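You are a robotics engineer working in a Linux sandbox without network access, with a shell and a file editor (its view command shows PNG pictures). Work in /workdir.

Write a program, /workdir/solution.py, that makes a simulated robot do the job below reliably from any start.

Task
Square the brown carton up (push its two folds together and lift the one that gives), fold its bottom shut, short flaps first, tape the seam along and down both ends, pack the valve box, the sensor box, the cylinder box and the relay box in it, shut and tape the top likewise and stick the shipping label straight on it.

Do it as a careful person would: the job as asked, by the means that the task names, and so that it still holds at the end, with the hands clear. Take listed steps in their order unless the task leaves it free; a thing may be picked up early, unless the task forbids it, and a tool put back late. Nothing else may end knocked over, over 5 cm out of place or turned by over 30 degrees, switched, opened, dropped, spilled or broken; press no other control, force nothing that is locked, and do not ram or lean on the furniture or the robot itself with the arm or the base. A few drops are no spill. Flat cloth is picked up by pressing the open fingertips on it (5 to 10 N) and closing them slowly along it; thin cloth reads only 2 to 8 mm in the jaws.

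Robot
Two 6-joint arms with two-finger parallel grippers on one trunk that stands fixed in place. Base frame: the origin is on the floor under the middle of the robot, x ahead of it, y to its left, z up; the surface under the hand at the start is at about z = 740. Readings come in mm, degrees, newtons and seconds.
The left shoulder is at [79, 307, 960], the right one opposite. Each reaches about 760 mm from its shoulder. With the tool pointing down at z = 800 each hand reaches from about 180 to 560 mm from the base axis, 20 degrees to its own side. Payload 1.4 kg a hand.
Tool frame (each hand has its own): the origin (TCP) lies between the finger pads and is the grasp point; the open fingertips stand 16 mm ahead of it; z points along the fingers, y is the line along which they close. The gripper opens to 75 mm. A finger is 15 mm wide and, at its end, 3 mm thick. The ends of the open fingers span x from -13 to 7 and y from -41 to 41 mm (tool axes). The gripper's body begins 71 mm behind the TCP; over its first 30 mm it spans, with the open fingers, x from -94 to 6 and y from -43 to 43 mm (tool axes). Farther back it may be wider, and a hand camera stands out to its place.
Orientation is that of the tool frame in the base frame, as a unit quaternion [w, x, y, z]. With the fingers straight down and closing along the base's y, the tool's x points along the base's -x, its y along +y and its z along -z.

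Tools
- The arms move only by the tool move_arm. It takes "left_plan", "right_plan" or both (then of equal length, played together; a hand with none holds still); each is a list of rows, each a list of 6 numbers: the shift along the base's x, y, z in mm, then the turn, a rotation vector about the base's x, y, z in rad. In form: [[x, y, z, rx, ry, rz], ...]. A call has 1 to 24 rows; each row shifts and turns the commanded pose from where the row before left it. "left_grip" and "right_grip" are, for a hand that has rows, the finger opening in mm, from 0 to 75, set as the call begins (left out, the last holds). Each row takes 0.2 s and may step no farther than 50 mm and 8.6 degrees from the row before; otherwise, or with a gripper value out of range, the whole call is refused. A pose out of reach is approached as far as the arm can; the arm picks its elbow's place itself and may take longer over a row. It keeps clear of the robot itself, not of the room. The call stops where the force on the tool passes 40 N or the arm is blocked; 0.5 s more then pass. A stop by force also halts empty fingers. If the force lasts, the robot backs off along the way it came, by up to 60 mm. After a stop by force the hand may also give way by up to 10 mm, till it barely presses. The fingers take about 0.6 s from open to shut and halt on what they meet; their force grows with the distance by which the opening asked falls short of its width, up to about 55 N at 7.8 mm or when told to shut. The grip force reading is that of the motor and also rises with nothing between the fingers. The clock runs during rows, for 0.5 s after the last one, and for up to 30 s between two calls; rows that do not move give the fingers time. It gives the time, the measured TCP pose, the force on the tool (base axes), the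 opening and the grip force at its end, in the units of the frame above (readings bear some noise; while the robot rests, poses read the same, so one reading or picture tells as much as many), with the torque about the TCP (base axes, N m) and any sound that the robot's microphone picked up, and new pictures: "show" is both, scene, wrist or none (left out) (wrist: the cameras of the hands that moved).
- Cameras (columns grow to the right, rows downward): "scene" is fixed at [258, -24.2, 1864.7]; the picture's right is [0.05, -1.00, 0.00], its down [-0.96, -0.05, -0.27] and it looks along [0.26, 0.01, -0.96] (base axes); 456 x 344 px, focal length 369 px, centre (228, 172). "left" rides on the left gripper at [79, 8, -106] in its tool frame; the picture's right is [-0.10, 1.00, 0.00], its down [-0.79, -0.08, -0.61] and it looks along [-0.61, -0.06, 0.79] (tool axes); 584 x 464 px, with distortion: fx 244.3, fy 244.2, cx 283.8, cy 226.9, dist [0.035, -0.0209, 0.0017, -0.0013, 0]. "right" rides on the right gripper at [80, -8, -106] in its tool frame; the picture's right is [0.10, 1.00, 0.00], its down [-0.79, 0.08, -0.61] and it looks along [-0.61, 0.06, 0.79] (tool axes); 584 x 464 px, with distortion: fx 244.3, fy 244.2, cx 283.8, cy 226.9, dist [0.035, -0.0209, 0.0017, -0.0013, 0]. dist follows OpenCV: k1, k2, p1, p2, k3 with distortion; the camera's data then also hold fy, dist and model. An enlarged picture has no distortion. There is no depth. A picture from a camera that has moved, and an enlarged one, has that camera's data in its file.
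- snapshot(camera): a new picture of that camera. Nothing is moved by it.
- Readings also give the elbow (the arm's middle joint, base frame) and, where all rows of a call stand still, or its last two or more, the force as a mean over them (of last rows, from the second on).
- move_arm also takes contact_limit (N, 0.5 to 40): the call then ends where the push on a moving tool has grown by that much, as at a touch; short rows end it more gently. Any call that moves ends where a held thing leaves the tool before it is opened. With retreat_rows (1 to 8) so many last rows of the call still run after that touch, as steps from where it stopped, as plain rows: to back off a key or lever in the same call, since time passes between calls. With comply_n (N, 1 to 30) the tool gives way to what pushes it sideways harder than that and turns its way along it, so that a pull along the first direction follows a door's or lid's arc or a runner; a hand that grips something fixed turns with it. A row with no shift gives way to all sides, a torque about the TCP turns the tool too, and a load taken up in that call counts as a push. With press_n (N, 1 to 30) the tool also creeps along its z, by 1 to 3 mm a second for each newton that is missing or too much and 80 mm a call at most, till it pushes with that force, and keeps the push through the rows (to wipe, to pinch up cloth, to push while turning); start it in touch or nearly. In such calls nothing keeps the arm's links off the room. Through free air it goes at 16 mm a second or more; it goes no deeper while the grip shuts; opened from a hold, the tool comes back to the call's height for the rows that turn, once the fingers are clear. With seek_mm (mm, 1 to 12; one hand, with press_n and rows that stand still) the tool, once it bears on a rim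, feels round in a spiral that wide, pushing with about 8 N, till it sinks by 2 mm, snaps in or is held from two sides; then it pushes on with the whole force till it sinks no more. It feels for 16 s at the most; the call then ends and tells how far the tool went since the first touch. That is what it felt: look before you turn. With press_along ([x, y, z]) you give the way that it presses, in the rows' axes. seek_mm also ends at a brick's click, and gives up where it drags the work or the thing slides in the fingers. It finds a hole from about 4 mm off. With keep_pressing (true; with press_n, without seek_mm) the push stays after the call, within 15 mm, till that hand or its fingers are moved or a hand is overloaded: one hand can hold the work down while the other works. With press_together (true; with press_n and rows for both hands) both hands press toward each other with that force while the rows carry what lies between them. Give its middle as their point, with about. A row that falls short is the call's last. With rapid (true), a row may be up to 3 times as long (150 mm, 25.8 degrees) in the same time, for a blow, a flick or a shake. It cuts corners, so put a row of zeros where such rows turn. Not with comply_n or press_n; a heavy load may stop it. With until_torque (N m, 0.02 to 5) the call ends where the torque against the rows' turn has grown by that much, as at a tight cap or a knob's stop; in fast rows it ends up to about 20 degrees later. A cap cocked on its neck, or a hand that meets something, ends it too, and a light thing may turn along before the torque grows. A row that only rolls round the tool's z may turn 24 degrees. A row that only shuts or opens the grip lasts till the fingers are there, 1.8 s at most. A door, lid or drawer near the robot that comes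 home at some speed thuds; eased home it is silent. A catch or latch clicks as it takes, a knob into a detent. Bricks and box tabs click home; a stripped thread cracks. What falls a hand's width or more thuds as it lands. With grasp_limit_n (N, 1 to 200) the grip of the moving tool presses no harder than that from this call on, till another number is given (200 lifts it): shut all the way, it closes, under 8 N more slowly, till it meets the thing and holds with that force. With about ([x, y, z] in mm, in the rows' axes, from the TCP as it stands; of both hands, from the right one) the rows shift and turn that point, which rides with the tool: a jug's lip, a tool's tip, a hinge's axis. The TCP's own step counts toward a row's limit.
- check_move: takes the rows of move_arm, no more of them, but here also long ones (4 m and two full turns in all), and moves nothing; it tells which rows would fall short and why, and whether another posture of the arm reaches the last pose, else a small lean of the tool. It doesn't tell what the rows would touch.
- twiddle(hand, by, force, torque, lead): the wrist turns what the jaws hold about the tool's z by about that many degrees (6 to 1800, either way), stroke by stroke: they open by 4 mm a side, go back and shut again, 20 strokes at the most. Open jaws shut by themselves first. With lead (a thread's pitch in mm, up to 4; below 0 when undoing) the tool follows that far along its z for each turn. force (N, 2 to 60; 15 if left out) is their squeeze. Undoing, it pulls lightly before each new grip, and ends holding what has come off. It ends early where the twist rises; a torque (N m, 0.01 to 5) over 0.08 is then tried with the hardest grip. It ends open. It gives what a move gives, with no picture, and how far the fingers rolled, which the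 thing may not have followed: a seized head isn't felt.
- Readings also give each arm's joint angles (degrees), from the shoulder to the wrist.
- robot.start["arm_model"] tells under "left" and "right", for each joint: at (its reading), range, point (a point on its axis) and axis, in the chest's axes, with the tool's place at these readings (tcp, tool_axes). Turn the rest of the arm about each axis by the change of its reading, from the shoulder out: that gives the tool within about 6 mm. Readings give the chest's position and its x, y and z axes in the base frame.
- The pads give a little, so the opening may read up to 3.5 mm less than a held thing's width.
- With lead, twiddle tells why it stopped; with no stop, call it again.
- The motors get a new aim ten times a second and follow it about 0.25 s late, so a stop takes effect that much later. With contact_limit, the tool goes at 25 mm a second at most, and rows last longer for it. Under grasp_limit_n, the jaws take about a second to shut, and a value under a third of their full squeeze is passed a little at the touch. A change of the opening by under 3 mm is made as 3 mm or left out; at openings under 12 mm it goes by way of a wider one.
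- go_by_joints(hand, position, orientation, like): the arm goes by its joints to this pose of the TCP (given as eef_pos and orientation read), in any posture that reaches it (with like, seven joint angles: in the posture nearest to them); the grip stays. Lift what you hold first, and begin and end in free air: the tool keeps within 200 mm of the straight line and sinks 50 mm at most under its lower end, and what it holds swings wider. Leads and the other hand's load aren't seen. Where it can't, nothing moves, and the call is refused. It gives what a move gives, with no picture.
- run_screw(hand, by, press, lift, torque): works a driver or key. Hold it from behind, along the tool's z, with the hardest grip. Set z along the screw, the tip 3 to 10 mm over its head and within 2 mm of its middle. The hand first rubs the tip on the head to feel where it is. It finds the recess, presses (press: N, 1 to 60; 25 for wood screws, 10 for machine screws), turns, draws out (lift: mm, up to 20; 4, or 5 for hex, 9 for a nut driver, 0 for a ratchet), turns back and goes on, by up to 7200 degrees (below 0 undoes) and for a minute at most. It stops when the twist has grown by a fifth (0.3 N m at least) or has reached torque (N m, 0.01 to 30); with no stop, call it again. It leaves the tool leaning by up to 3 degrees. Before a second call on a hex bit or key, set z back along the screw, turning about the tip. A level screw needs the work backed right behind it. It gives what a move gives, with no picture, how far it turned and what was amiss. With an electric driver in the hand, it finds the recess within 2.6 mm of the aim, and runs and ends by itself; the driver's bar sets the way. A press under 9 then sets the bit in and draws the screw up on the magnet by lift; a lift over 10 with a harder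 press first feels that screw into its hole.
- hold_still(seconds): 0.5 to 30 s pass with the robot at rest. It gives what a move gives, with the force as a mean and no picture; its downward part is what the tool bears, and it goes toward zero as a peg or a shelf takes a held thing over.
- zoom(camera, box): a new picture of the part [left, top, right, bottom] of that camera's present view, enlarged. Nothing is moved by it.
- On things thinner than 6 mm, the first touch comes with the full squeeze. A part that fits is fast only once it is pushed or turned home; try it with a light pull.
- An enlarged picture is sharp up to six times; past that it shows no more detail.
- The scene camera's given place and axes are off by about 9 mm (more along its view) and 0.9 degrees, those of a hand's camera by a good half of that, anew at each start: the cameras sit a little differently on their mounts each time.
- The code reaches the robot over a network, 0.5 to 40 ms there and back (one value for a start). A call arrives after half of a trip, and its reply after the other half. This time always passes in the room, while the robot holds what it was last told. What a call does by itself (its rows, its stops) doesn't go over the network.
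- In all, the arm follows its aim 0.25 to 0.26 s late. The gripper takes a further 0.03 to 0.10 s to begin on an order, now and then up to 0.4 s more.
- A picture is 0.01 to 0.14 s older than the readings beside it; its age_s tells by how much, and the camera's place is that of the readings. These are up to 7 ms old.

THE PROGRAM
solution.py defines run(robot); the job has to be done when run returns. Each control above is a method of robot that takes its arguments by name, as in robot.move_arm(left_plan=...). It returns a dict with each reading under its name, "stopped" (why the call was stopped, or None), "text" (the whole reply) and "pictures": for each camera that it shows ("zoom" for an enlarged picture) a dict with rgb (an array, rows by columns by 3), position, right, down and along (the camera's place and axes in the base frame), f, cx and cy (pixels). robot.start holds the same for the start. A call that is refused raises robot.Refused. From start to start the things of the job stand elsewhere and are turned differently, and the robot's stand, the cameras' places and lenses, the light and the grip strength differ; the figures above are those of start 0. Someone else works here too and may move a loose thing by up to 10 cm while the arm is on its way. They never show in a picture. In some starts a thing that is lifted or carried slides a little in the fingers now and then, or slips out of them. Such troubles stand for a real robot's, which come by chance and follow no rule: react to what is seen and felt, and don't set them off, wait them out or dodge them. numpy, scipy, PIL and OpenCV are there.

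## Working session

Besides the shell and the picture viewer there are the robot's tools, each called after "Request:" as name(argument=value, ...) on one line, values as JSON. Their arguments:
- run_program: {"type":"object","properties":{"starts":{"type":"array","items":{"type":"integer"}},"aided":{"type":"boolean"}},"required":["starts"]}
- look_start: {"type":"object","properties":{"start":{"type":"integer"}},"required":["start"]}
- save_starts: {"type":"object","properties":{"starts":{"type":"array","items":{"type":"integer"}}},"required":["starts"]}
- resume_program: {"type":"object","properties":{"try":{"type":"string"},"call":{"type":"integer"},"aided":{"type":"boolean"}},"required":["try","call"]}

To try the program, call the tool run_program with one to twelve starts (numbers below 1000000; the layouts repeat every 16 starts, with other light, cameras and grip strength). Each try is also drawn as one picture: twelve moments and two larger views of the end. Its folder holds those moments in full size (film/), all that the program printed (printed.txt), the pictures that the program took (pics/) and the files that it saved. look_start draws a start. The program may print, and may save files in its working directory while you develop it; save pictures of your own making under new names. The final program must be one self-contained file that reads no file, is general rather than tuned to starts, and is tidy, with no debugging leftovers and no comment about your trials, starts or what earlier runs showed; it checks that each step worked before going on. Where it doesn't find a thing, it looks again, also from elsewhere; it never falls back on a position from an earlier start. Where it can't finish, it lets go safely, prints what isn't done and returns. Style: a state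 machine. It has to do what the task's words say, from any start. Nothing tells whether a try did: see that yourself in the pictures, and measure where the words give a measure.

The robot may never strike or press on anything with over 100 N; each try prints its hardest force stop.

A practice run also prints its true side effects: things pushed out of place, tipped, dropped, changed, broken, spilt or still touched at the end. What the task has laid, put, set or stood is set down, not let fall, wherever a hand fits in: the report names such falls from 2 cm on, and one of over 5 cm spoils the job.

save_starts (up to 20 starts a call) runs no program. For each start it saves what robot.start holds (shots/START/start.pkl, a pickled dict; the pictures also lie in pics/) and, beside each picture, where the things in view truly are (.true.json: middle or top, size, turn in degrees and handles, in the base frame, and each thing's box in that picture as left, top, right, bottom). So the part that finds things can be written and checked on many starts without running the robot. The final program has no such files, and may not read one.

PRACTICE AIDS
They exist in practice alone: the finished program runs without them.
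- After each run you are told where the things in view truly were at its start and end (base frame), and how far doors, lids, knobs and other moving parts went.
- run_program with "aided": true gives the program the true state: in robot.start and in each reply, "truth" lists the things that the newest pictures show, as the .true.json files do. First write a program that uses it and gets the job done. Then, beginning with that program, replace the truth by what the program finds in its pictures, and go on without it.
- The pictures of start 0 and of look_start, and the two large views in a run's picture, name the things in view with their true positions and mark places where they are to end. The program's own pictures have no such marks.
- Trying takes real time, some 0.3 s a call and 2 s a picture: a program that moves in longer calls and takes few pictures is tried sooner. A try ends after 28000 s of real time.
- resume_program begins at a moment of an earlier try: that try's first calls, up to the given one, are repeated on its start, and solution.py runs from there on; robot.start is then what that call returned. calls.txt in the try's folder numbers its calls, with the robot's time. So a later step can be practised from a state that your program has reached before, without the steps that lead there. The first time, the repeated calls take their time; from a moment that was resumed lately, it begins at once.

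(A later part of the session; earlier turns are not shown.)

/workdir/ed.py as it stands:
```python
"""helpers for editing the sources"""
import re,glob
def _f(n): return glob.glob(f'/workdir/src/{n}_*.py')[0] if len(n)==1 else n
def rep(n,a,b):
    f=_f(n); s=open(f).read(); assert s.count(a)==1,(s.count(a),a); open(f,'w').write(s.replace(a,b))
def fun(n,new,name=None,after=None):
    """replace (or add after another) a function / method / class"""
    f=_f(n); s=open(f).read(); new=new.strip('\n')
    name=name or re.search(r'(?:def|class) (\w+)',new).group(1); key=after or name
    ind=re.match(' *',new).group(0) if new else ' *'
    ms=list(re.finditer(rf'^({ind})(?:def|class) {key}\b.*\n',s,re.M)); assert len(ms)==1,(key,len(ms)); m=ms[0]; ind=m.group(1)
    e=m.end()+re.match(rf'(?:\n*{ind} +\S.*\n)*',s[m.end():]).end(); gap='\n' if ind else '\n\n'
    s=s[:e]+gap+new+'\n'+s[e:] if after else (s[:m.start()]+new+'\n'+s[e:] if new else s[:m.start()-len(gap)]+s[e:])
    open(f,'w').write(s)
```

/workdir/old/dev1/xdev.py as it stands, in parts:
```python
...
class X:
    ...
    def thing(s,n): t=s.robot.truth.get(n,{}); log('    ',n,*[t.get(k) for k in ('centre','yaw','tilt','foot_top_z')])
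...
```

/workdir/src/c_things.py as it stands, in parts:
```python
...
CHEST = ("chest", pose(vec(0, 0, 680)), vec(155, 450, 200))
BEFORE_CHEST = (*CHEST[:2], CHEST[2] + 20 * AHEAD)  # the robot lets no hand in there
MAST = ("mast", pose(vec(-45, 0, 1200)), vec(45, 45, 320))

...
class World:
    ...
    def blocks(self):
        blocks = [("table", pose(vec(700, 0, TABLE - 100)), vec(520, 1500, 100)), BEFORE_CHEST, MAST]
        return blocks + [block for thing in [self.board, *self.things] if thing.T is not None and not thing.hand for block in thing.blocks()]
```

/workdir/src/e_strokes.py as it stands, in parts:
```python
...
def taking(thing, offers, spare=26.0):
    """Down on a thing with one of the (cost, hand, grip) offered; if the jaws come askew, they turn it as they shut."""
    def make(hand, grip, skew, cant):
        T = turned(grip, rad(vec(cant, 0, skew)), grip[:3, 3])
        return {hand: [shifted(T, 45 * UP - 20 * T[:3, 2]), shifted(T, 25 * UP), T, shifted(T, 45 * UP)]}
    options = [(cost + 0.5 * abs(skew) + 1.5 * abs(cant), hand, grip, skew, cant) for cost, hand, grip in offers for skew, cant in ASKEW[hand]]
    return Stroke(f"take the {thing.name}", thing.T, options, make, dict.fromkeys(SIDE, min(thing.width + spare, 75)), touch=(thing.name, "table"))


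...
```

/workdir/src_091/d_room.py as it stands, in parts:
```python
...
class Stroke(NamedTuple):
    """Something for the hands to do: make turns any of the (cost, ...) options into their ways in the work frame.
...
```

```bash
cd /workdir && cat > e1.py <<'EOF'
from ed import *
rep('c','''BEFORE_CHEST = (*CHEST[:2], CHEST[2] + 20 * AHEAD)  # the robot lets no hand in there
''','''BY_CHEST = (*CHEST[:2], CHEST[2] + 18 * AHEAD)  # the robot keeps its fingers out of this
''')
rep('c','''BEFORE_CHEST, MAST]''','''CHEST, MAST]''')
rep('e','''dict.fromkeys(SIDE, min(thing.width + spare, 75)), touch=("table", thing.name))''','') if 0 else None
rep('e','''    return Stroke(f"take the {thing.name}", thing.T, options, make, dict.fromkeys(SIDE, min(thing.width + spare, 75)), touch=(thing.name, "table"))
''','''    opening = dict.fromkeys(SIDE, min(thing.width + spare, 75))
    return Stroke(f"take the {thing.name}", thing.T, options, make, opening, (thing.name, "table"), blocks=(BY_CHEST,))
''')
EOF
./py e1.py; for d in runs/095_*; do echo $d $(grep "packed sensor" $d/log.txt | cut -c24-80) '|' $(grep "packed cyl" $d/log.txt | cut -c26-80) '|' $(grep "packed relay" $d/log.txt | cut -c23-80); done; ./lg 095_start42 325 350 | cut -c1-230
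```

```text
runs/095_start34 True [ 6. -51. -82.] true [ 4. -51. -85.] y1 tilt3 | True [-10. -2. -80.] true [-16. -6. -82.] y-1 tilt0 True [ 4. 4. -80.] true [ -1. 0. -82.] y1 tilt0 | True [ 13. -46. -51.] true [ -4. -48. -55.] y1 tilt3 True [ -4. -42. -51.] true [ -8. -48. -55.] y1 tilt3
runs/095_start35 True [ -1. -46. -82.] true [ 0. -44. -83.] y-1 tilt0 | True [-15. -0. -80.] true [-16. -1. -82.] y-1 tilt0 True [ 13. 2. -80.] true [ 12. 1. -82.] y-1 tilt0 | True [ 6. -42. -51.] true [ 2. -43. -53.] y0 tilt0
runs/095_start36 True [ 1. -47. -82.] true [ -0. -43. -82.] y-2 tilt1 | True [-15. -3. -80.] true [-16. -2. -82.] y-1 tilt0 True [ 13. -1. -80.] true [ 14. 2. -82.] y-1 tilt0 | True [ 0. -46. -51.] true [ 0. -43. -53.] y-0 tilt0
runs/095_start37 True [ 1. -45. -82.] true [ 5. -42. -84.] y0 tilt0 | True [-15. -1. -80.] true [-14. 2. -82.] y1 tilt0 True [ 8. 1. -80.] true [ 10. 3. -82.] y-0 tilt0 | True [ 0. -45. -51.] true [ 2. -41. -53.] y-0 tilt0
runs/095_start38 True [ 0. -46. -82.] true [ 4. -46. -84.] y0 tilt0 | True [-14. -3. -80.] true [-11. -5. -82.] y1 tilt0 True [ 18. -3. -80.] true [ 20. -4. -82.] y2 tilt0 | True [ 1. -45. -51.] true [ 1. -45. -53.] y-1 tilt0
runs/095_start39 True [ -2. -45. -82.] true [ -6. -50. -85.] y-1 tilt3 | True [-14. -1. -80.] true [-19. -6. -82.] y1 tilt0 True [ 12. 1. -80.] true [ 6. -4. -82.] y-0 tilt0 | True [ 3. -45. -51.] true [ -3. -50. -54.] y-0 tilt3
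runs/095_start40 True [ 1. -45. -82.] true [ -1. -52. -85.] y-1 tilt3 | True [-18. -3. -80.] true [-17. -9. -82.] y0 tilt0 True [ 9. -1. -80.] true [ 10. -7. -82.] y0 tilt0 | True [ 4. -44. -51.] true [ 4. -50. -54.] y-1 tilt3
runs/095_start41 True [ 2. -43. -82.] true [ -9. -32. -85.] y-1 tilt3 | True [-13. -4. -80.] true [-26. 8. -82.] y-0 tilt0 True [ 15. 2. -80.] true [ 2. 12. -82.] y3 tilt0 | True [ 6. -45. -51.] true [ -9. -32. -54.] y-2 tilt3
runs/095_start42 True [ 1. -42. -82.] true [ 1. -35. -84.] y-1 tilt0 | True [-12. -5. -80.] true [-12. 2. -82.] y-1 tilt0 True [ 17. -3. -80.] true [ 15. 4. -82.] y-0 tilt0 | True [ 5. -43. -51.] true [ 2. -38. -53.] y-1 tilt0
runs/095_start43 True [ -0. -46. -82.] true [ 0. -50. -85.] y-1 tilt3 | True [-17. -2. -80.] true [-16. -6. -82.] y-2 tilt0 True [ 8. 2. -80.] true [ 9. -2. -82.] y-2 tilt0 | True [ 8. -43. -51.] true [ 6. -47. -55.] y-2 tilt3
runs/095_start44 True [ 4. -43. -82.] true [ -5. -42. -84.] y0 tilt0 | True [-14. -2. -80.] true [-21. -4. -82.] y1 tilt0 True [ 2. -0. -80.] true [ -3. -2. -82.] y0 tilt0 True [ 28. -0. -80.] true [ 21. -2. -82.] y1 tilt0 | True [ 6. -39. -51.] true [ -3. -44. -53.] y-0 tilt0
runs/095_start45 True [ 3. -43. -82.] true [ -3. -42. -84.] y-1 tilt0 | True [-15. -2. -80.] true [-19. -1. -82.] y2 tilt0 True [ 5. -2. -80.] true [ 1. -2. -82.] y2 tilt0 | True [ 6. -43. -51.] true [ -4. -43. -54.] y-1 tilt3
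 [325] look r cpu0.4 carton (427,-230,793) y108 roll0 sq87 lb98 rb94 fb90 bb90 ft-2 bt3 err [2.3 2.1 0.4] [0.2 0 0.7] 265/269;
 packed valve box True [4 15 -78] true [1 22 -79] y0 tilt0
== [325] pack t484 wall684 pics76
 [326] approach t489 R lag[1 -1 -1] F[0 0 -1] g67.8 | (425,-232,792) y108 roll0 sq87 lb90 rb94 fb90 bb90
 [329] look r cpu0.3 sensor box (556,117,754) y150 err [1.5 2 0.1] [0 0 1.3] 36/36;
 [330] take t492 R lag[-1 -4 -12] F[2 1 -3] g67.8 | (425,-232,792) y108 roll0 sq87 lb90 rb91 fb90 bb90 bt3
 [331] grip t494 R lag[-3 -3 -9] F[1 1 -2] g41.4 
 [332] take t496 R lag[1 -1 3] F[0 0 0] g37.6 | (425,-232,792) y108 roll0 sq87 lb90 rb94 fb90 bb90
 [334] approach t507 R lag[0 -1 1] F[0 0 1] g37.4 | (425,-232,792) y108 roll0 sq87 lb98 rb94 fb90 bb90
 [337] look r cpu0.4 carton (427,-230,793) y108 roll0 sq87 lb98 rb94 fb90 bb90 bt3 err [2.5 2.1 0.4] [0.1 0 0.8] 299/308; sensor box (430,-227,949) y-71 err [1.9 1.1 5.1] [0 0 0.6] 25/28;
 [338] pack t510 R lag[-2 1 0] F[0 0 0] g37.4 | (425,-232,792) y108 roll0 sq87 lb90 rb91 fb90 bb90 bt3
 [339] pack t514 R lag[3 -2 -15] F[3 2 -7] g37.2 | (425,-232,792) y108 roll0 sq87 lb90 rb90 fb90 bb90 bt3
 [340] pack t516 R lag[-1 -3 -14] F[3 1 -6] g37.2 
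 [341] pack t519 R lag[2 -1 -15] F[3 2 -6] g37.2 | (431,-231,792) y107 roll0 sq87 lb90 rb90 fb90 bb90 bt3
 [342] let_go t520 R lag[2 -1 3] F[0 -1 2] g47.0 | (437,-230,792) y108 roll0 sq87 lb90 rb90 fb90 bb90 bt3
 [343] pack t523 R lag[0 -1 0] F[0 0 0] g47.0 | (436,-230,792) y108 roll0 sq87 lb98 rb94 fb90 bb90
 [344] grip t524 R lag[0 -1 0] F[0 0 0] g75.0 
 [347] look r cpu0.3 carton (439,-228,793) y109 roll0 sq88 lb98 rb94 fb90 bb90 err [2.6 2.5 0.6] [0.2 -0.1 0.6] 260/279;
 packed sensor box True [1 -42 -82] true [1 -35 -84] y-1 tilt0
== [347] pack t525 wall729 pics82
 [348] approach t528 L lag[3 -2 2] F[0 0 1] g49.8 R lag[2 -3 1] F[0 0 0] g75.0 | (436,-230,792) y108 roll0 sq87 lb90 rb94 fb90 bb90
 [349] approach t529 L lag[3 -1 3] F[0 0 0] g65.7 
```

```bash
cd /workdir && timeout 500 ./py dry.py 2>&1 | cut -c1-200 | sort -n | cut -d' ' -f1,7-
```

```text
0 pack 3 gun 1/1 sim 670 calls 353 pics 136 cpu 19 check_label
1 pack 3 gun 0/0 sim 632 calls 325 pics 129 cpu 17 check_label
2 pack 3 gun 0/0 sim 605 calls 315 pics 127 cpu 22 check_label
3 pack 2 gun 0/0 sim 599 calls 295 pics 123 cpu 19 check_label
4 pack 2 gun 1/1 sim 648 calls 336 pics 132 cpu 24 check_label
5 pack 3 gun 0/0 sim 611 calls 312 pics 127 cpu 15 check_label
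6 pack 2 gun 0/0 sim 625 calls 324 pics 129 cpu 16 check_label
7 pack 4 gun 1/1 sim 672 calls 347 pics 134 cpu 26 check_label
8 pack 3 gun 0/0 sim 640 calls 334 pics 131 cpu 17 check_label
9 pack 2 gun 0/0 sim 627 calls 325 pics 129 cpu 19 check_label
10 pack 4 gun 1/1 sim 696 calls 368 pics 138 cpu 25 check_label
11 pack 4 gun 0/0 sim 634 calls 322 pics 129 cpu 28 check_label
12 pack 2 gun 0/0 sim 623 calls 316 pics 127 cpu 34 check_label
13 pack 3 gun 0/0 sim 618 calls 325 pics 129 cpu 19 check_label
14 pack 3 gun 0/0 sim 598 calls 312 pics 127 cpu 15 check_label
15 pack 4 gun 0/0 sim 653 calls 333 pics 131 cpu 20 check_label
```

```bash
cd /workdir && cat src/f_eyes.py
```

```text
from e_strokes import *
# ---------------------------------------------------------------- pictures

# A colour's range of hue (degrees) and its least saturation; brown takes in the tape's orange.
HUES = {"brown": (15, 46, 0.22), "orange": (20, 42, 0.5), "yellow": (36, 62, 0.2), "red": (-20, 14, 0.35),
        "green": (95, 160, 0.13), "blue": (200, 240, 0.1)}
COLOURS = [*HUES, "white", "pale", "dark", ""]
WARM = COLOURS.index("orange")  # the colours up to this one do not show against each other
BARE_TABLE = np.array([[x, y, TABLE] for x in range(380, 600, 12) for y in range(-700, 190, 12)])
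ARM_GROUPS = [range(0, 9), range(9, 18), range(18, 27), range(27, 31), (26, 31, 32), range(32, 38), range(36, 40), range(38, 43)]
HIDDEN = -1


def sample(image, pixels, *layer, order=1, outside=0):
    return ndimage.map_coordinates(image, np.broadcast_arrays(*layer, pixels[..., 1], pixels[..., 0]), order=order, cval=outside)


def circle(n):
    return np.array([[np.cos(a), np.sin(a)] for a in 2 * np.pi * fractions(n)])


@functools.cache
def wireframe(half, drum):
    """Points along a part's edges, each with the normals of the two faces that meet there."""
    ring = circle(24) if drum else itertools.product((-1, 1), repeat=2)
    hull, rows = ConvexHull([vec(*xy, z) * half for xy in ring for z in (-1, 1)]), []
    for (face, k), neighbour in np.ndenumerate(hull.neighbors):
        a, b = hull.equations[[face, neighbour], :3]
        p, q = hull.points[np.delete(hull.simplices[face], k)]
        if face < neighbour and a @ b < 0.999 and norm(q - p) > 2:
            steps = fractions(norm(q - p) / 7)
            rows += [[p + t * (q - p), a, b] for t in steps - steps[0] / 2]
    return hull.points, *np.array(rows).transpose(1, 0, 2)


class Rim(NamedTuple):
    """Points of an outline: their part and colour, their place and the way out, in the room and in the picture."""
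    part: np.ndarray
    colour: np.ndarray
    point: np.ndarray
    out: np.ndarray
    pixel: np.ndarray
    normal: np.ndarray
    scale: np.ndarray


class View:
    """A picture freed of distortion, with a map for each colour."""

    def __init__(self, camera, picture, arms, greys):
        self.camera = camera
        self.joints = {hand: (arms.angles(hand), arms.opening(hand)) for hand in SIDE}
        self.f = vec(picture["f"], picture.get("fy", picture["f"]))
        self.centre = vec(picture["cx"], picture["cy"]) - 0.5
        self.T = frame(picture["position"], picture["along"], x=vec(*picture["right"]))
        rgb = picture["rgb"].astype(np.float32) + 8
        if "dist" in picture:
            rgb = cv2.undistort(rgb, np.vstack([np.column_stack([np.diag(self.f), self.centre]), UP]), vec(*picture["dist"]))
        self.blank = ndimage.binary_dilation(rgb[..., 1] < 8, iterations=3, border_value=1)
        greys[camera] = self.table_grey(rgb, greys.get(camera, vec(140, 140, 133)))
        self.rgb = np.float32(rgb / greys[camera])
        hue, saturation, self.light = cv2.split(cv2.cvtColor(cv2.GaussianBlur(self.rgb, (0, 0), 0.6), cv2.COLOR_RGB2HSV))
        maps = {"pale": (self.light > 0.5) & (saturation < 0.17), "dark": (self.light < 0.68) & (saturation < 0.3)}
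        maps["white"] = np.clip((self.light - 1.04) / 0.28, 0, 1.3) * maps["pale"]
        for colour, (low, high, least) in HUES.items():
            maps[colour] = ((hue - low) % 360 < high - low) & (saturation > least)
        maps["blue"] &= saturation * np.maximum(self.light, 0.57) > 0.17  # glare makes it pale
        for colour in ("yellow", "green", "blue"):
            maps[colour] = np.maximum(maps[colour], 0.5 * maps["white"])
        lettering = np.ones((2 * round(self.f[0] / (70 if camera in SIDE else 330)) + 1,) * 2)
        self.maps = np.array([cv2.morphologyEx(np.float32(maps[colour]), cv2.MORPH_CLOSE, lettering) for colour in COLOURS[:-1]])

    def table_grey(self, rgb, before):
        """The colour of the bare table in this picture; if too little of it shows, it has the tint of all that looks grey."""
        everything = rgb[::8, ::8].reshape(-1, 3) / before
        everything = np.vstack([np.ones(3), everything[np.ptp(everything, axis=1) < 0.3 * everything[:, 1]]])
        grey = before * np.median(everything / everything[:, 1:2], axis=0)
        table = sample(rgb.transpose(2, 0, 1), self.project(BARE_TABLE)[0][:, None], np.arange(3), order=0) / grey
        table = table[(table[:, 1] > 0.67) & (np.ptp(table, axis=1) < 0.2 * table[:, 1])]
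        return grey * np.median(table, axis=0) if len(table) > 60 else grey

    def project(self, points):
        """Their pixels and depths."""
        local = (points - self.T[:3, 3]) @ self.T[:3, :3]
        return local[..., :2] / np.maximum(local[..., 2:], 1) * self.f + self.centre, local[..., 2]

    def paint(self, canvas, points, value, radii=None):
        """Fills the outline of these points, or of balls round them."""
        pixels, depths = self.project(points)
        ahead = depths > (15 if radii is None else radii + 12)
        if radii is not None:
            pixels = pixels[:, None] + circle(8) * (radii * self.f[0] / np.maximum(depths, 1))[:, None, None]
        if ahead.any():
            cv2.fillConvexPoly(canvas, cv2.convexHull(np.int32(16 * pixels[ahead].reshape(-1, 2))), int(value), shift=4)

    def hidden(self, offsets):
        """Where the picture shows nothing, or an arm."""
        canvas = np.zeros(self.blank.shape, np.uint8)
        self.paint(canvas, apply(CHEST[1], wireframe(tuple(CHEST[2]), False)[1]), 1)
        for hand, (q, opening) in self.joints.items():
            balls = arm_balls(hand, q + offsets[hand], opening)
            for group in ARM_GROUPS[:3 if hand == self.camera else None]:
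                self.paint(canvas, balls[group, :3], 1, balls[group, 3] + (1 if hand == self.camera else 5))
        return (canvas > 0) | self.blank | (cv2.dilate(canvas, np.ones((61, 61))) * self.maps[-1] * (self.camera in SIDE) > 0)

    def outlines(self, things, hidden):
        """The part of each thing's outline that should show."""
        canvas, eye, rims = np.full(hidden.shape, len(COLOURS), np.int16), self.T[:3, 3], {}
        for number, thing in enumerate(sorted(things, key=lambda t: -norm(t.p - eye)), 1):
            rows = []
            for k, part in sorted(enumerate(thing.parts()), key=lambda p: -norm(apply(thing.T, p[1].pose[:3, 3]) - eye)):
                T, colour = thing.T @ part.pose, COLOURS.index(part.colour)
                corners, points, a, b = wireframe(tuple(part.half), part.drum)
                self.paint(canvas, apply(T, np.vstack([corners, points])), 16 * number + max(colour, WARM))
                rays = points - apply(inv(T), eye)
                on = ((rays * a).sum(1) * (rays * b).sum(1) < 0) & bool(part.colour)
                out = np.abs((rays * b).sum(1))[on, None] * a[on] + np.abs((rays * a).sum(1))[on, None] * b[on]
                rows.append((np.full(len(out), k), np.full(len(out), colour), apply(T, points[on]), out @ T[:3, :3].T))
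            rims[thing] = number, self.rim(*map(np.concatenate, zip(*rows)))
        canvas[hidden] = HIDDEN
        for thing, (number, rim) in rims.items():
            inside, outside = (sample(canvas, rim.pixel + d * rim.normal, order=0, outside=HIDDEN) for d in (-2.5, 2.5))
            own = np.maximum(rim.colour, WARM)
            shows = (inside == 16 * number + own) & (outside % 16 != own) & (outside != HIDDEN)
            shows &= (rim.scale > 0) & (rim.point[:, 2] < TABLE + thing.stands_out_to)
            rims[thing] = Rim(*(column[shows] for column in rim))
        return rims

    def rim(self, part, colour, point, out):
        out = out / norm(out, axis=1, keepdims=True)
        pixel, depth = self.project(point)
        normal = out @ self.T[:3, :2]
        length = norm(normal, axis=1)
        return Rim(part, colour, point, out, pixel, normal / length[:, None], self.f[0] / depth / length)

    def misses(self, rim, reach):
        """How many pixels farther out than each point its colour ends; nan where it does not within reach."""
        steps = np.arange(-int(reach.max()) - 3, int(reach.max()) + 4)
        profiles = sample(self.maps, rim.pixel[:, None] + steps[:, None] * rim.normal[:, None], rim.colour[:, None])
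        drops = ndimage.correlate1d(profiles, vec(1, 1, 1, 0, -1, -1, -1) / 3) * (np.abs(steps) <= reach[:, None])
        best = (drops * (1 - 0.25 * (steps / reach[:, None]) ** 2)).argmax(1)
        across = rim.pixel[:, None] + (steps[best, None] + np.arange(-3, 4))[..., None] * rim.normal[:, None]
        changes = (np.diff(sample(self.rgb.transpose(2, 0, 1), across[:, :, None], np.arange(3)), axis=1) ** 2).sum(2) + 1e-9
        return np.where(drops.max(1) > 0.4, steps[best] + changes @ np.arange(-2.5, 3) / changes.sum(1), np.nan)

    def matches(self, thing, places, hidden):
        """The best of the places in each region for each shape and turn of the thing, led by how well it fits."""
        maps, eye = np.where(hidden, np.nan, self.maps), self.T[:3, 3]
        far = ndimage.distance_transform_edt(~(maps[COLOURS.index(thing.parts()[0].colour)] > 0.7))
        pixels, depths = self.project(places)
        places = places[sample(far, pixels, order=0, outside=1e4) * np.abs(depths) / self.f[0] < 2 * thing.grain + thing.hollow]
        regions = np.round((places - thing.p) / max(0.3 * (eye[2] - TABLE), 140)) @ (1, 100, 0)
        for region in (places[regions == number] for number in np.unique(regions)):
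            middle, centred = region.mean(0), copy.copy(self)
            centred.T, centred.f = frame(eye, middle - eye, x=AHEAD), vec(0.6, 0.6) * norm(middle - eye)
            centred.centre = vec(*hidden.shape[::-1]) / 2
            for (cost, shape), turn in itertools.product(thing.shapes(), thing.turns):
                twin = shape.at(pose(middle + (shape.p - middle) * UP, rz(rad(turn)) @ shape.T[:3, :3]))
                rim = centred.outlines([twin], np.zeros_like(hidden))[twin]
                rim = Rim(*(column[::len(column) // 50 + 1] for column in rim))
                points = (region - middle)[:, None] + rim.point
                inside, outside = (sample(maps, self.project(points + d * rim.out)[0], rim.colour, order=0, outside=np.nan)
                                   for d in np.outer((-1, 1), thing.grain * np.resize((0.6, 1.2), len(rim.part)))[..., None])
                scores = np.nan_to_num(inside - outside - 0.2).sum(1) / max(len(rim.part), 1) - cost
                yield scores.max(), twin.at(shifted(twin.T, region[scores.argmax()] - middle))

    def find_fingertips(self, tool):
        """The fingertips that stand out in a hand's own picture: their places on the tool and their pixels."""
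        tips = {side: vec(7, side * (self.joints[self.camera][1] / 2 + 1.5), 16) for side in (1, -1)}
        pixels = {side: self.project(apply(tool, tip))[0] for side, tip in tips.items()}
        drawn, found = np.full(self.light.shape, 255, np.uint8), []
        for side, pixel in pixels.items():
            wedge = np.array([[-1.5, 0.7], [1.5, 0.7], [13, 18], [-5, 18]]) * (side, 1) * self.f / 244
            cv2.fillConvexPoly(drawn, np.int32(16 * (pixel + wedge)), 0, cv2.LINE_AA, 4)
        for side, (u, v) in ((side, np.int32(pixel)) for side, pixel in pixels.items()):
            match = cv2.matchTemplate(np.minimum(self.light[v - 34:v + 35, u - 34:u + 35], 0.9), np.float32(drawn[v - 10:v + 11, u - 10:u + 11]), cv2.TM_CCOEFF_NORMED)
            _, likeness, _, place = cv2.minMaxLoc(match)
            if likeness > 0.88:
                found.append((tips[side], pixels[side] + place - 24))
        return found


# ---------------------------------------------------------------- finding things

def own_twists(T):
    """How a body moves (shift of the origin, turn) when it shifts along and turns about its own axes."""
    R = T[:3, :3]
    return np.block([[R, np.cross(T[:3, 3], R.T).T], [np.zeros((3, 3)), R]])


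def nudged(T, step):
    return T @ pose(step[:3], rot(step[3:]))


class Eyes:
    """Fits the things' outlines to the pictures; a Kalman filter also learns how the cameras sit and how the joints misread."""

    def __init__(self, robot, arms, world):
        self.robot, self.arms, self.world, self.greys = robot, arms, world, {}
        first = {camera: View(camera, picture, arms, self.greys) for camera, picture in robot.start["pictures"].items()}
        self.mount = {camera: inv(arms.now(camera)) @ view.T if camera in SIDE else view.T for camera, view in first.items()}
        self.overview, self.unused = first["scene"], [first[hand] for hand in SIDE]
        self.latest, self.agreement = {}, {}
        sizes = {**dict.fromkeys(first, 6), "left arm": 9, "right arm": 9, **{t.name: 6 + len(t.angles) for t in world.things}}
        self.slot = {name: slice(end - size, end) for (name, size), end in zip(sizes.items(), np.cumsum(list(sizes.values())))}
        self.cov = np.eye(sum(sizes.values()))
        self.doubt("scene", np.diag(vec(7, 7, 14, *rad([0.7] * 3)) ** 2))
        for hand in SIDE:
            self.doubt(hand, np.diag(vec(3.5, 3.5, 6, *rad([0.45] * 3)) ** 2))
            A = np.diag(vec(*rad([0.6, 0.6, 0.6, 2.5, 2.5, 2.5]), 3, 3, 3))
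            A[6:, :6] = -jacobian(hand, rad([0, 25, 90, 65, 90, 0]), ZERO) @ A[:6, :6]  # joints are off by degrees, yet the TCP only by millimetres
            self.doubt(hand + " arm", A @ A.T)

    def doubt(self, name, cov):
        slot = self.slot[name]
        self.cov[slot], self.cov[:, slot] = 0, 0
        self.cov[slot, slot] = cov

    def loosen(self, thing):
        """Allows for the thing having slid on the table or in the fingers."""
        if thing.hand:
            R, spread = thing.grasp[:3, :3], vec(4, 0.7, 4, *rad([thing.flop, 4, 1]))
        else:
            thing.T = thing.at_rest()
            R, spread = thing.T[:3, :3], vec(15, 15, 0.8, *rad([0.5, 0.5, 8]))
        A = block_diag(R.T * spread[:3], R.T * spread[3:], np.diag(thing.play()))
        self.doubt(thing.name, A @ A.T)

    # ---- taking pictures

    def scene_view(self, things):
        """The whole scene, or the part round these things enlarged."""
        if not things:
            self.overview = View("scene", self.robot.snapshot(camera="scene")["pictures"]["scene"], self.arms, self.greys)
            return self.overview
        size = vec(*self.overview.light.shape[::-1])
        pixels, depths = self.overview.project(np.array([thing.p for thing in things]))
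        half = size * min(((np.ptp(pixels, axis=0) + 500 * self.overview.f / depths.mean()) / size).max(), 1) / 2
        middle = np.clip((pixels.min(0) + pixels.max(0)) / 2, half, size - half)
        reply = self.robot.zoom(camera="scene", box=[round(x) for x in (*(middle - half), *(middle + half))])
        return View("scene", reply["pictures"]["zoom"], self.arms, self.greys)

    def hand_view(self, hand):
        return View(hand, self.robot.snapshot(camera=hand)["pictures"][hand], self.arms, self.greys)

    def tool(self, view):
        return fk(view.camera, view.joints[view.camera][0] + self.arms.offset[view.camera]) if view.camera in SIDE else pose()

    def place(self, views):
        """Puts the cameras and the held things where they are now believed to be."""
        for view in views:
            view.T = self.tool(view) @ self.mount[view.camera]
        for thing in self.world.things:
            if thing.hand:
                thing.T = self.arms.now(thing.hand) @ thing.grasp

    # ---- fitting

    def twists(self, view, name, T, hand):
        """How a body moves with each number of the filter's state."""
        twists = np.zeros((6, len(self.cov)))
        twists[:, self.slot[name]][:, :6] = own_twists(T)
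        if hand in SIDE:
            twists[:, self.slot[hand + " arm"]] = np.hstack([joint_twists(hand, view.joints[hand][0] + self.arms.offset[hand]), np.eye(6, 3)])
        return twists

    def slopes(self, view, rim, twists, thing=None):
        """How many pixels each point of a rim moves out with each number of the filter's state."""
        slopes = np.hstack([rim.out, np.cross(rim.point, rim.out)]) @ (twists - self.twists(view, view.camera, view.T, view.camera))
        if thing and len(thing.angles):
            before = np.array([inv(thing.T @ part.pose) for part in thing.parts()])
            for k, change in enumerate(0.001 * np.eye(len(thing.angles))):
                twin = thing.bent(change)
                moves = (twin.T @ np.array([part.pose for part in twin.parts()]) @ before - np.eye(4))[rim.part, :3] / 0.001
                slopes[:, self.slot[thing.name].start + 6 + k] = np.einsum("ni,nij,nj->n", rim.out, moves, np.insert(rim.point, 3, 1, axis=1))
        return slopes * rim.scale[:, None]

    def measure(self, view, tips, things, reach):
        """Slopes, misses and noise (pixels) of each thing's outline and of the fingertips."""
        for thing, rim in view.outlines(things, view.hidden(self.arms.offset)).items():
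            if len(rim.part) > 3:
                slopes = self.slopes(view, rim, self.twists(view, thing.name, thing.T, thing.hand), thing)
                noise = np.hypot(0.8, 0.8 * rim.scale)
                likely = 3 * np.sqrt(((slopes @ self.cov) * slopes).sum(1))
                yield thing, slopes, view.misses(rim, 3 * noise + np.minimum(likely, reach)), noise
        for tip, pixel in tips:
            point = apply(self.tool(view), tip)
            rim = view.rim(None, None, np.array([point] * 2), np.cross(point - view.T[:3, 3], view.T[:3, :2].T))
            twists = self.twists(view, view.camera, np.zeros((4, 4)), view.camera)
            yield None, self.slopes(view, rim, twists), ((pixel - rim.pixel) * rim.normal).sum(1), np.full(2, 1.5)

    def shift(self, step):
        for camera, mount in self.mount.items():
            self.mount[camera] = nudged(mount, step[self.slot[camera]])
        for hand in SIDE:
            self.arms.offset[hand] = self.arms.offset[hand] + step[self.slot[hand + " arm"]][:6]
            BASE[hand] = BASE[hand] + step[self.slot[hand + " arm"]][6:]
        for thing in self.world.known():
            own = step[self.slot[thing.name]]
            if thing.hand:
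                thing.grasp = nudged(thing.grasp, own[:6])
            thing.become(thing.at(nudged(thing.T, own[:6])).bent(own[6:]))

    def fit(self, views, things, keep=True):
        """Gives the things whose outlines disagree with the pictures; the fit is kept only if there are none."""
        prior, moved = np.linalg.inv(self.cov), np.zeros(len(self.cov))
        self.place(views)
        tips = [view.find_fingertips(self.tool(view)) if view.camera in SIDE else [] for view in views]
        for reach in (28, 20, 14, 9, 5, 3, 1, 0):
            weights, pull, seen, agreed = prior.copy(), -prior @ moved, Counter(), Counter()
            for view, found in zip(views, tips):
                for thing, slopes, misses, noise in self.measure(view, found, things, reach):
                    good, misses = np.isfinite(misses), np.nan_to_num(misses)
                    weight = good * min(1, 12 / max(good.sum(), 1)) / ((noise + reach / 4) ** 2 + misses ** 2 / 2)
                    weights += slopes.T * weight @ slopes
                    pull += slopes.T * weight @ misses
                    seen[thing] += len(good)
                    agreed[thing] += good.sum()
            step = np.linalg.solve(weights, pull)
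            moved += step
            self.shift(step)
            self.place(views)
        self.tally = {thing.name: (agreed[thing], seen[thing]) for thing in things if seen[thing]}
        self.agreement = {thing: (agreed[thing] + 3) / (seen[thing] + 4) for thing in things}
        refuted = [thing for thing in things if agreed[thing] < 0.6 * seen[thing] - 5]
        if refuted or not keep:
            self.shift(-moved)
            self.place(views)
        else:
            self.cov = np.linalg.inv(weights)
        return refuted

    # ---- searching

    def search(self, thing, views, reach):
        """Tries the thing at every place within reach and every turn; takes the best if it is good enough."""
        start = thing.at(thing.at_rest())
        grid = np.array([[x, y, start.p[2]] for x in np.arange(*thing.range_x, thing.grain) for y in np.arange(-850, 450, thing.grain)])
        grid = grid[(norm(grid - start.p, axis=1) < reach) & self.world.before_board(grid)]
        others = Room(self.world.blocks(), ignore=(thing.name, "table"))
        grid = grid[thing.dropped | (block_gaps(others.poses, others.halves, np.insert(grid, 3, 0, axis=1)).min(0) > 0)]
        tries = (found for view in views for found in view.matches(start, grid, view.hidden(self.arms.offset)))
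        score, twin = max(tries, key=lambda found: found[0], default=(0, None))
        self.score = score
        if score > 0.34:
            thing.become(twin)
        return score > 0.34

    def perched(self, thing):
        """The fallen thing on the table, on a box and on the feeder, each looking the same to the scene camera."""
        ray = self.overview.T[:3, 3] - thing.p
        for perch in (0, 32, 2 * Feeder.height):
            twin = thing.at(shifted(thing.T, (perch - thing.perch) * ray / ray[2]))
            twin.perch = perch
            yield twin

    def can_lie(self, thing):
        room = Room(self.world.blocks(), ignore=(thing.name, "carton"))
        return room.gap(vec(*thing.p, 8)[None]) > 0 > room.gap(vec(*(thing.p - (thing.height + 8) * UP), 4)[None])

    def reconsider(self, thing, views, reach):
        """Takes the guess at the thing's shape and place, or at how it sits in the fingers, that agrees best with the pictures."""
        def merit(cost, guess):
            thing.become(guess.at(guess.T))
            self.loosen(thing)
            self.fit(views, self.world.known(), keep=False)
            return self.agreement[thing] - cost
        believed = thing.at(thing.T)
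        guesses = [(-0.03, believed), *(believed.slipped() if thing.hand else believed.shapes())]
        if not thing.hand and self.search(thing, views, reach):
            guesses.append((0.03, thing.at(thing.T)))
        best = max(guesses, key=lambda guess: merit(*guess))[1]
        if thing.dropped and not thing.hand:
            best = max(self.perched(best), key=lambda guess: merit(0.05 * (guess.perch != best.perch) - 0.3 * self.can_lie(guess), guess))
        thing.become(best)
        self.loosen(thing)

    def look(self, things, hands=(), everywhere=False):
        """Looks with the scene camera and these hands' cameras; gives those of the things that it does not find."""
        if hands:
            self.arms.wait()
        self.place([self.overview])
        views = [self.scene_view(() if everywhere else things), *map(self.hand_view, hands)]
        self.place(views)
        self.latest = {view.camera: view for view in views}
        for hand in SIDE:
            slot = self.slot[hand + " arm"]
            self.cov[slot, slot] += np.diag(vec(*rad([0.1, 0.1, 0.1, 0.3, 0.3, 0.3]), 0.3, 0.3, 0.3) ** 2)
        missing = [thing for thing in things if thing.T is None and not self.search(thing, views, np.inf)]
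        found, searched, reach = [thing for thing in things if thing not in missing], set(), np.inf if everywhere else 160
        for thing in found:
            self.loosen(thing)
        self.fit(views, self.world.known(), keep=False)
        for thing in [thing for thing in found if self.agreement[thing] < 0.82 or thing.dropped and not thing.hand]:
            self.reconsider(thing, views, reach)
        while refuted := self.fit(views + self.unused, [thing for thing in self.world.known() if thing not in missing]):
            for thing in refuted:
                if thing.hand or thing in searched or not self.search(thing, views, reach):
                    missing.append(thing)
                searched.add(thing)
                self.loosen(thing)
        self.unused = []
        return [thing for thing in things if thing in missing]

    def find_table(self):
        """Finds the bright rim at the table's near and left edges, and the board at its back."""
        view, world = self.overview, self.world

        def edge(lines, inward):
            outside, *inside = (sample(view.light, view.project(lines + d * inward)[0], outside=np.nan) for d in (-6, 5, 20, 35))
            return lines[np.nan_to_num(np.clip(np.min(inside, axis=0) - outside, 0, 0.5)).mean(1).argmax(), 0]
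        world.near = edge(np.array([[[x, y, TABLE] for y in range(-650, 190, 10)] for x in range(160, 420, 3)]), AHEAD)[0]
        world.left = edge(np.array([[[world.near + x, y, TABLE] for x in range(20, 400, 10)] for y in range(170, 450, 3)]), -LEFTWARD)[1]
        world.board.T = None
        return self.search(world.board, [view], np.inf)

    def share(self, camera, colour, points):
        """How much of that colour these points (in the frame of the carton's lid) show in the camera's last picture."""
        view = self.latest[camera]
        shown = np.where(view.hidden(self.arms.offset), np.nan, np.minimum(view.maps[COLOURS.index(colour)], 1))
        values = sample(shown, view.project(apply(self.world.carton.lid(), points))[0], order=0, outside=np.nan)
        return np.nansum(values, axis=-1) / np.maximum(np.isfinite(values).sum(-1), values.shape[-1] / 2)

    def find_packed(self, box):
        """Finds a packed box's top in the right hand's last picture, near where it was put; tells whether it is there."""
        def cover(alongs, acrosses):
            tops = apply(box.stowed, np.array([vec(*xy, 1) for xy in itertools.product(alongs, acrosses)]) * box.half)
            return self.share("right", box.colour.replace("white", "pale"), shifts[:, None] + tops)
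        shifts = np.array([[a, b, 0] for a in range(-40, 41, 2) for b in range(-44, 45, 2)])
        inside = cover(np.linspace(-0.97, 0.97, 16), np.linspace(-0.9, 0.9, 6))
        best = (inside - cover((-1.12, -1.04, 1.04, 1.12), (-0.5, 0.5)) / 3 - norm(shifts, axis=1) / 1000).argmax()
        if inside[best] > 0.4:
            box.stowed = shifted(box.stowed, shifts[best])
        self.score = inside[best]
        return inside[best] > 0.4

    def bare(self, camera, points):
        """How many of these points on the tape's way show in the camera's last picture, neither redder nor glossier than the card beside them."""
        view = self.latest[camera]
        hidden = view.hidden(self.arms.offset)

        def mean(channel, acrosses):
            pixels = view.project(apply(self.world.carton.lid(), np.array(points)[:, None] + np.outer(acrosses, NEAR)))[0]
            return np.ma.masked_invalid(sample(np.where(hidden, np.nan, np.log(view.rgb[..., channel] + 0.01)), pixels, outside=np.nan)).mean(1)
        red, green = (mean(k, [*range(-17, -6, 2), *range(7, 18, 2)]) - mean(k, [*range(-42, -31, 2), *range(32, 43, 2)]) for k in (0, 1))
        self.score = np.ma.concatenate([red - green, red])
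        return ((red - green < 0.04) & (red < 0.15)).filled(False).sum()

    def tape_on_seam(self):
        return self.bare("scene", [(along, 0, 0) for along in range(-100, 101, 20)]) < 2

    def tape_on_end(self, hand):
        return not self.bare(hand, [(SIDE[hand] * END, 0, -down) for down in (13, 30, 48)])
```

```bash
cd /workdir && sed -n '1,300p' src/c_things.py
```

```text
from b_arms import *
# ---------------------------------------------------------------- the things

HALF_LENGTH, HALF_WIDTH, HALF_HEIGHT, BOARD, FLAP = 110.0, 75.0, 52.4, 3.4, 76.2
HINGE = {"left": 47.2, "right": 47.2, "front": 50.6, "back": 50.6}
TOP, BOTTOM = 1, -1
SHORT, LONG = ("left", "right"), ("front", "back")
SPRUNG = {SHORT: 58.0, LONG: 48.0}  # the angle to which a folded flap springs back
FLAPS = list(itertools.product(HINGE, (TOP, BOTTOM)))
BOXES = {"valve box": ("blue", 85, 45, 36), "sensor box": ("yellow", 80, 36, 28),
         "cylinder box": ("white", 125, 34, 32), "relay box": ("green", 50, 40, 34)}
ROLLER, ROLLER_RADIUS = vec(141, -50, 0), 12.5
LABEL = vec(52, 32, 0.2)
CHEST = ("chest", pose(vec(0, 0, 680)), vec(155, 450, 200))
BY_CHEST = (*CHEST[:2], CHEST[2] + 18 * AHEAD)  # the robot keeps its fingers out of this
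MAST = ("mast", pose(vec(-45, 0, 1200)), vec(45, 45, 320))


class Part(NamedTuple):
    """A block, or a drum round its z."""
    name: str
    colour: str
    pose: np.ndarray
    half: np.ndarray
    drum: bool = False


class Thing:
    """What is known of a thing: its pose, the angles of its moving parts and, in a hand, its pose in the tool frame."""
    name, balance, height = "", ZERO, 0.0
    range_x, grain, turns = (180, 820), 8.0, range(-180, 180, 8)  # where and how finely it is searched for
    stands_out_to, hollow = np.inf, 0.0
    swivel, flop = 8.0, 1.0  # by how many degrees it may turn between the fingers, and bend across them
    slides = 14 * UP, 14 * AHEAD, -14 * AHEAD

    def __init__(self):
        self.T, self.angles = None, np.zeros(0)
        self.hand, self.grasp = None, None
        self.dropped, self.perch = False, 0.0  # the height of what it has fallen on
        self.home, self.borrowed = None, False

    @property
    def p(self):
        return self.T[:3, 3]

    @property
    def yaw(self):
        return heading(self.T[:3, 0])

    @property
    def at_home(self):
        return self.home is not None and span(self.T, self.home, 40, 25) < 1

    @property
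    def place(self):
        """Where it is put back if it is taken now."""
        return self.home if self.at_home else self.T

    def at(self, T):
        twin = copy.copy(self)
        twin.T, twin.angles = T, self.angles.copy()
        return twin

    def become(self, twin):
        vars(self).update(vars(twin))

    def bent(self, changes):
        twin = self.at(self.T)
        twin.angles += changes
        return twin

    def play(self):
        """How far its angles may be from what is believed."""
        return self.angles

    def shapes(self):
        """How it may look by now, each led by a cost."""
        return [(0, self)]

    def slipped(self):
        """How else it may sit in the fingers by now, each led by a cost."""
        for shift, notches in itertools.product((ZERO, *self.slides), range(-2, 3)):
            twin = self.at(self.T)
            twin.grasp = turned(shifted(self.grasp, shift), notches * rad(self.swivel) * LEFTWARD, TIP)
            yield 0.02 * (abs(notches) + shift.any()), twin

    def at_rest(self):
        """Its pose, set level on the table; of one not yet found, across the middle of the table."""
        xy, yaw = ((450, -100), np.pi / 2) if self.T is None else (self.p[:2], self.yaw)
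        return pose(vec(*xy, TABLE + self.perch + self.height), rz(yaw))

    def parts(self):
        raise NotImplementedError

    def blocks(self):
        return [(f"{self.name} {part.name}", self.T @ part.pose, part.half) for part in self.parts()]

    def balls(self):
        """Its shape in its own frame, as balls (x, y, z, radius)."""
        found = []
        for part in self.parts():
            radius = max(part.half.min(), 12)
            rows = [np.linspace(-1, 1, len(fractions(h / radius - 0.2))) * max(h - radius, 0) for h in part.half]
            found += [[*p, 1.15 * radius] for p in apply(part.pose, list(itertools.product(*rows)))]
        return np.array(found)


class Carton(Thing):
    """x runs to the left wall, y to the back wall, z to the top; the angles are the walls' and then the flaps'."""
    name, grain, turns, hollow = "carton", 12.0, range(-90, 90, 5), 55.0

    def __init__(self):
        super().__init__()
        self.angles, self.pushed, self.taped = rad([2.0] + [0.0] * len(FLAPS)), False, frozenset()

    @property
    def squareness(self):
        return deg(self.angles[0])

    @property
    def quarters(self):
        """How it is rolled: 0 upright, 1 on its front wall, 2 bottom up, 3 on its back wall."""
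        return round(np.arctan2(self.T[2, 1], self.T[2, 2]) / (np.pi / 2)) % 4

    @property
    def upper(self):
        return BOTTOM if self.quarters == 2 else TOP

    def wall_at(self, pair, hand):
        """The wall of this pair that is on that hand's side; the far one counts as the left hand's."""
        return pair[(hand == "right") != (pair == LONG and self.upper == BOTTOM)]

    def flap(self, wall, end):
        return deg(self.angles[1 + FLAPS.index((wall, end))])

    def set_flaps(self, walls, end, degrees):
        self.angles[[1 + FLAPS.index((wall, end)) for wall in walls]] = rad(degrees)

    def parts(self):
        c, s = np.cos(self.angles[0]), np.sin(self.angles[0])
        walls = {"left": (HALF_LENGTH * AHEAD, vec(s, c, 0), HALF_WIDTH), "right": (-HALF_LENGTH * AHEAD, vec(-s, -c, 0), HALF_WIDTH),
                 "front": (HALF_WIDTH * vec(c, -s, 0), -LEFTWARD, HALF_LENGTH), "back": (HALF_WIDTH * vec(-c, s, 0), LEFTWARD, HALF_LENGTH)}
        parts = []
        for wall, (middle, out, half) in walls.items():
            plate = pose(middle + out * BOARD / 2, np.column_stack([cross(UP, out), UP, out]))
            parts.append(Part(f"{wall} wall", "brown", plate, vec(half, HINGE[wall], BOARD / 2)))
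            for end in (TOP, BOTTOM):
                R = rx(-end * rad(self.flap(wall, end)))
                swung = pose(end * (HINGE[wall] * LEFTWARD + FLAP / 2 * R[:, 1]), R)
                parts.append(Part(f"{wall} flap {end}", "brown", plate @ swung, vec(half - 3, FLAP / 2, BOARD / 2)))
        return parts

    def bent(self, changes):
        twin = self.opened(self.squareness + deg(changes[0]))
        twin.angles[1:] += changes[1:]
        return twin

    def play(self):
        if self.squareness < 4:
            return rad([0.2] + [0.5] * len(FLAPS))
        loose = [end == self.upper and end not in self.taped for _, end in FLAPS]
        return rad([2 if self.taped else 10] + [3 if self.flap(*flap) < 20 else 7 if free else 0.2 for flap, free in zip(FLAPS, loose)])

    def shapes(self):
        if self.quarters == 1 and self.flap("left", BOTTOM) < 30:
            return [(0, self.opened(degrees)) for degrees in (2, 14, 30, 45, 60, 75, 90) if self.pushed or degrees == 2]
        sprung = self.at(self.T)
        sprung.set_flaps(LONG, self.upper, min(self.flap("front", self.upper), SPRUNG[LONG]))
        sprung.taped -= {self.upper}
        tipped = [(0.08, self.at(self.resting(self.p, self.yaw, self.quarters + roll))) for roll in (-1, 1) if self.flap("left", TOP) < 30]
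        return [(0, self), (0.02, sprung), *tipped]

    def at_rest(self):
        T = super().at_rest()
        return self.resting(T[:3, 3], heading(T[:3, 0]), 1 if self.T is None else self.quarters)

    def resting(self, xy, yaw, quarters, lift=0.0):
        """Its pose there, so rolled, with its lowest edge that far over the table."""
        roll = quarters * np.pi / 2
        depth = max(HALF_HEIGHT * np.cos(roll), -(HINGE["front"] + FLAP) * np.cos(roll))
        depth += (HALF_WIDTH * np.sin(self.angles[0]) + BOARD) * abs(np.sin(roll))
        return pose(vec(xy[0], xy[1], TABLE + depth + lift), rz(yaw) @ rx(roll))

    def flight(self, spot, roll=1):
        """Its poses from here to the spot, rolling on by that many quarters."""
        swing = wrap(heading(spot[:3, 0]) - self.yaw)
        steps = [(t, 14 * roll) for t in np.linspace(0, 1, 7)] + [(1, -4)]
        return [self.resting(self.p + t * (spot[:3, 3] - self.p), self.yaw + t * swing, self.quarters + t * roll, lift) for t, lift in steps]

    def opened(self, degrees):
        """The carton on the same front wall, with its short walls raised so far."""
        def front(angle):
            return HALF_WIDTH * vec(np.cos(angle), -np.sin(angle), 0)
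        twin = self.at(self.T @ pose(front(self.angles[0]) - front(rad(degrees))))
        twin.angles[0] = rad(degrees)
        return twin

    def lid(self):
        """The work frame in the middle of its upper end."""
        return pose(self.p + HALF_HEIGHT * UP, rz(self.yaw))

    def fold(self):
        """The work frame on the table under its left fold, while it lies on its front wall."""
        p = self.p + (HALF_LENGTH + HALF_WIDTH * np.cos(self.angles[0])) * self.T[:3, 0]
        return pose(vec(p[0], p[1], TABLE), rz(self.yaw))


class Box(Thing):
    """Once it is packed, stowed is its pose in the frame of the carton's lid."""
    squeeze, weight, grain, turns, swivel, slides = 25, 0.9, 6.0, range(-90, 90, 10), 22.0, ()

    def __init__(self, name):
        super().__init__()
        self.name, self.colour, self.half = name, BOXES[name][0], vec(*BOXES[name][1:]) / 2
        self.stowed = None

    @property
    def width(self):
        return 2 * self.half[1]

    @property
    def height(self):
        return self.half[2]

    def parts(self):
        if self.colour == "white":
            return [Part("top", "white", pose(self.half * UP), vec(*self.half[:2], 0.2)), Part("sides", "", pose(), self.half)]
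        return [Part("", self.colour, pose(), self.half)]

    def shapes(self):
        """On its base; after a fall also on its side or its end."""
        for cost, order in ((0, [0, 1, 2]), (0.04, [0, 2, 1]), (0.08, [1, 2, 0]))[:3 if self.dropped else 1]:
            twin = self.at(self.T)
            twin.half = np.sort(self.half)[::-1][order]
            yield cost, twin.at(twin.at_rest())

    def hold(self, x):
        return vec(x, 0, max(self.half[2] - 7, 25 - self.half[2]))

    def holds(self):
        """Where the TCP may take it, the best first."""
        return [self.hold(x) for x in (0, -20, 20) if abs(x) < self.half[0] - 15]


class Gun(Thing):
    """x runs from the handle to the roller; it lies with z up."""
    name, squeeze, weight, width, balance = "tape gun", 200, 4.2, 24.0, vec(15, 0, 0)
    height = 29.0

    def parts(self):
        roll, roller = ("brown", "brown") if self.hand else ("orange", "dark")  # held up, the roll gleams and tape covers the roller
        return [Part("roll", roll, pose(vec(37, 9.5, 0)), vec(53, 53, 24), True),
                Part("hub", "red", pose(vec(37, 9.5, 24)), vec(37, 37, 0.5), True),
                Part("handle", "red", pose(vec(-89, -17, 0)), vec(63, 10.5, 14.5)),
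                Part("roller", roller, pose(ROLLER), vec(ROLLER_RADIUS, ROLLER_RADIUS, 26), True),
                Part("blade", "", pose(vec(112, -28, 0)), vec(20, 9, 27))]

    def holds(self):
        return [vec(-64, -17, -6), vec(-85, -17, -6)]


class Feeder(Thing):
    """x runs from the label's free end to the back; the angles tell how far the label lies aside (in 100 mm) and askew."""
    name, height = "feeder", 37.4

    def __init__(self):
        super().__init__()
        self.angles, self.loaded = np.zeros(3), True

    def play(self):
        return vec(0.02, 0.04, 0.07)

    def offered(self):
        return pose(vec(100 * self.angles[0] - 31, 100 * self.angles[1], self.height + LABEL[2]), rz(self.angles[2]))

    def parts(self):
        return [Part("label", "white", self.offered(), LABEL)] * self.loaded + [Part("body", "dark", pose(vec(2, 0, 0)), vec(55, 60, self.height))]


class Board(Thing):
    """The picture board that leans at the back of the table; its origin is the middle of its foot, and y points to the robot."""
    name, range_x, grain, turns = "board", (540, 900), 7.0, range(-14, 15, 2)
    stands_out_to = 90.0
    lean = pose(R=rx(rad(15)))

    def parts(self):
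        return [Part("", "white", self.lean @ pose(vec(0, 0, 200)), vec(212, 0.5, 200))]

    def blocks(self):
        return [("board", self.T @ self.lean @ pose(vec(0, -50, 200)), vec(225, 50, 200))]


class Label(Thing):
    """x runs away from its free end."""
    name, weight, width, height, flop = "label", 0.0, 0.0, 2 * HALF_HEIGHT, 6.0

    def parts(self):
        return [Part("", "white", pose(), LABEL)]
```

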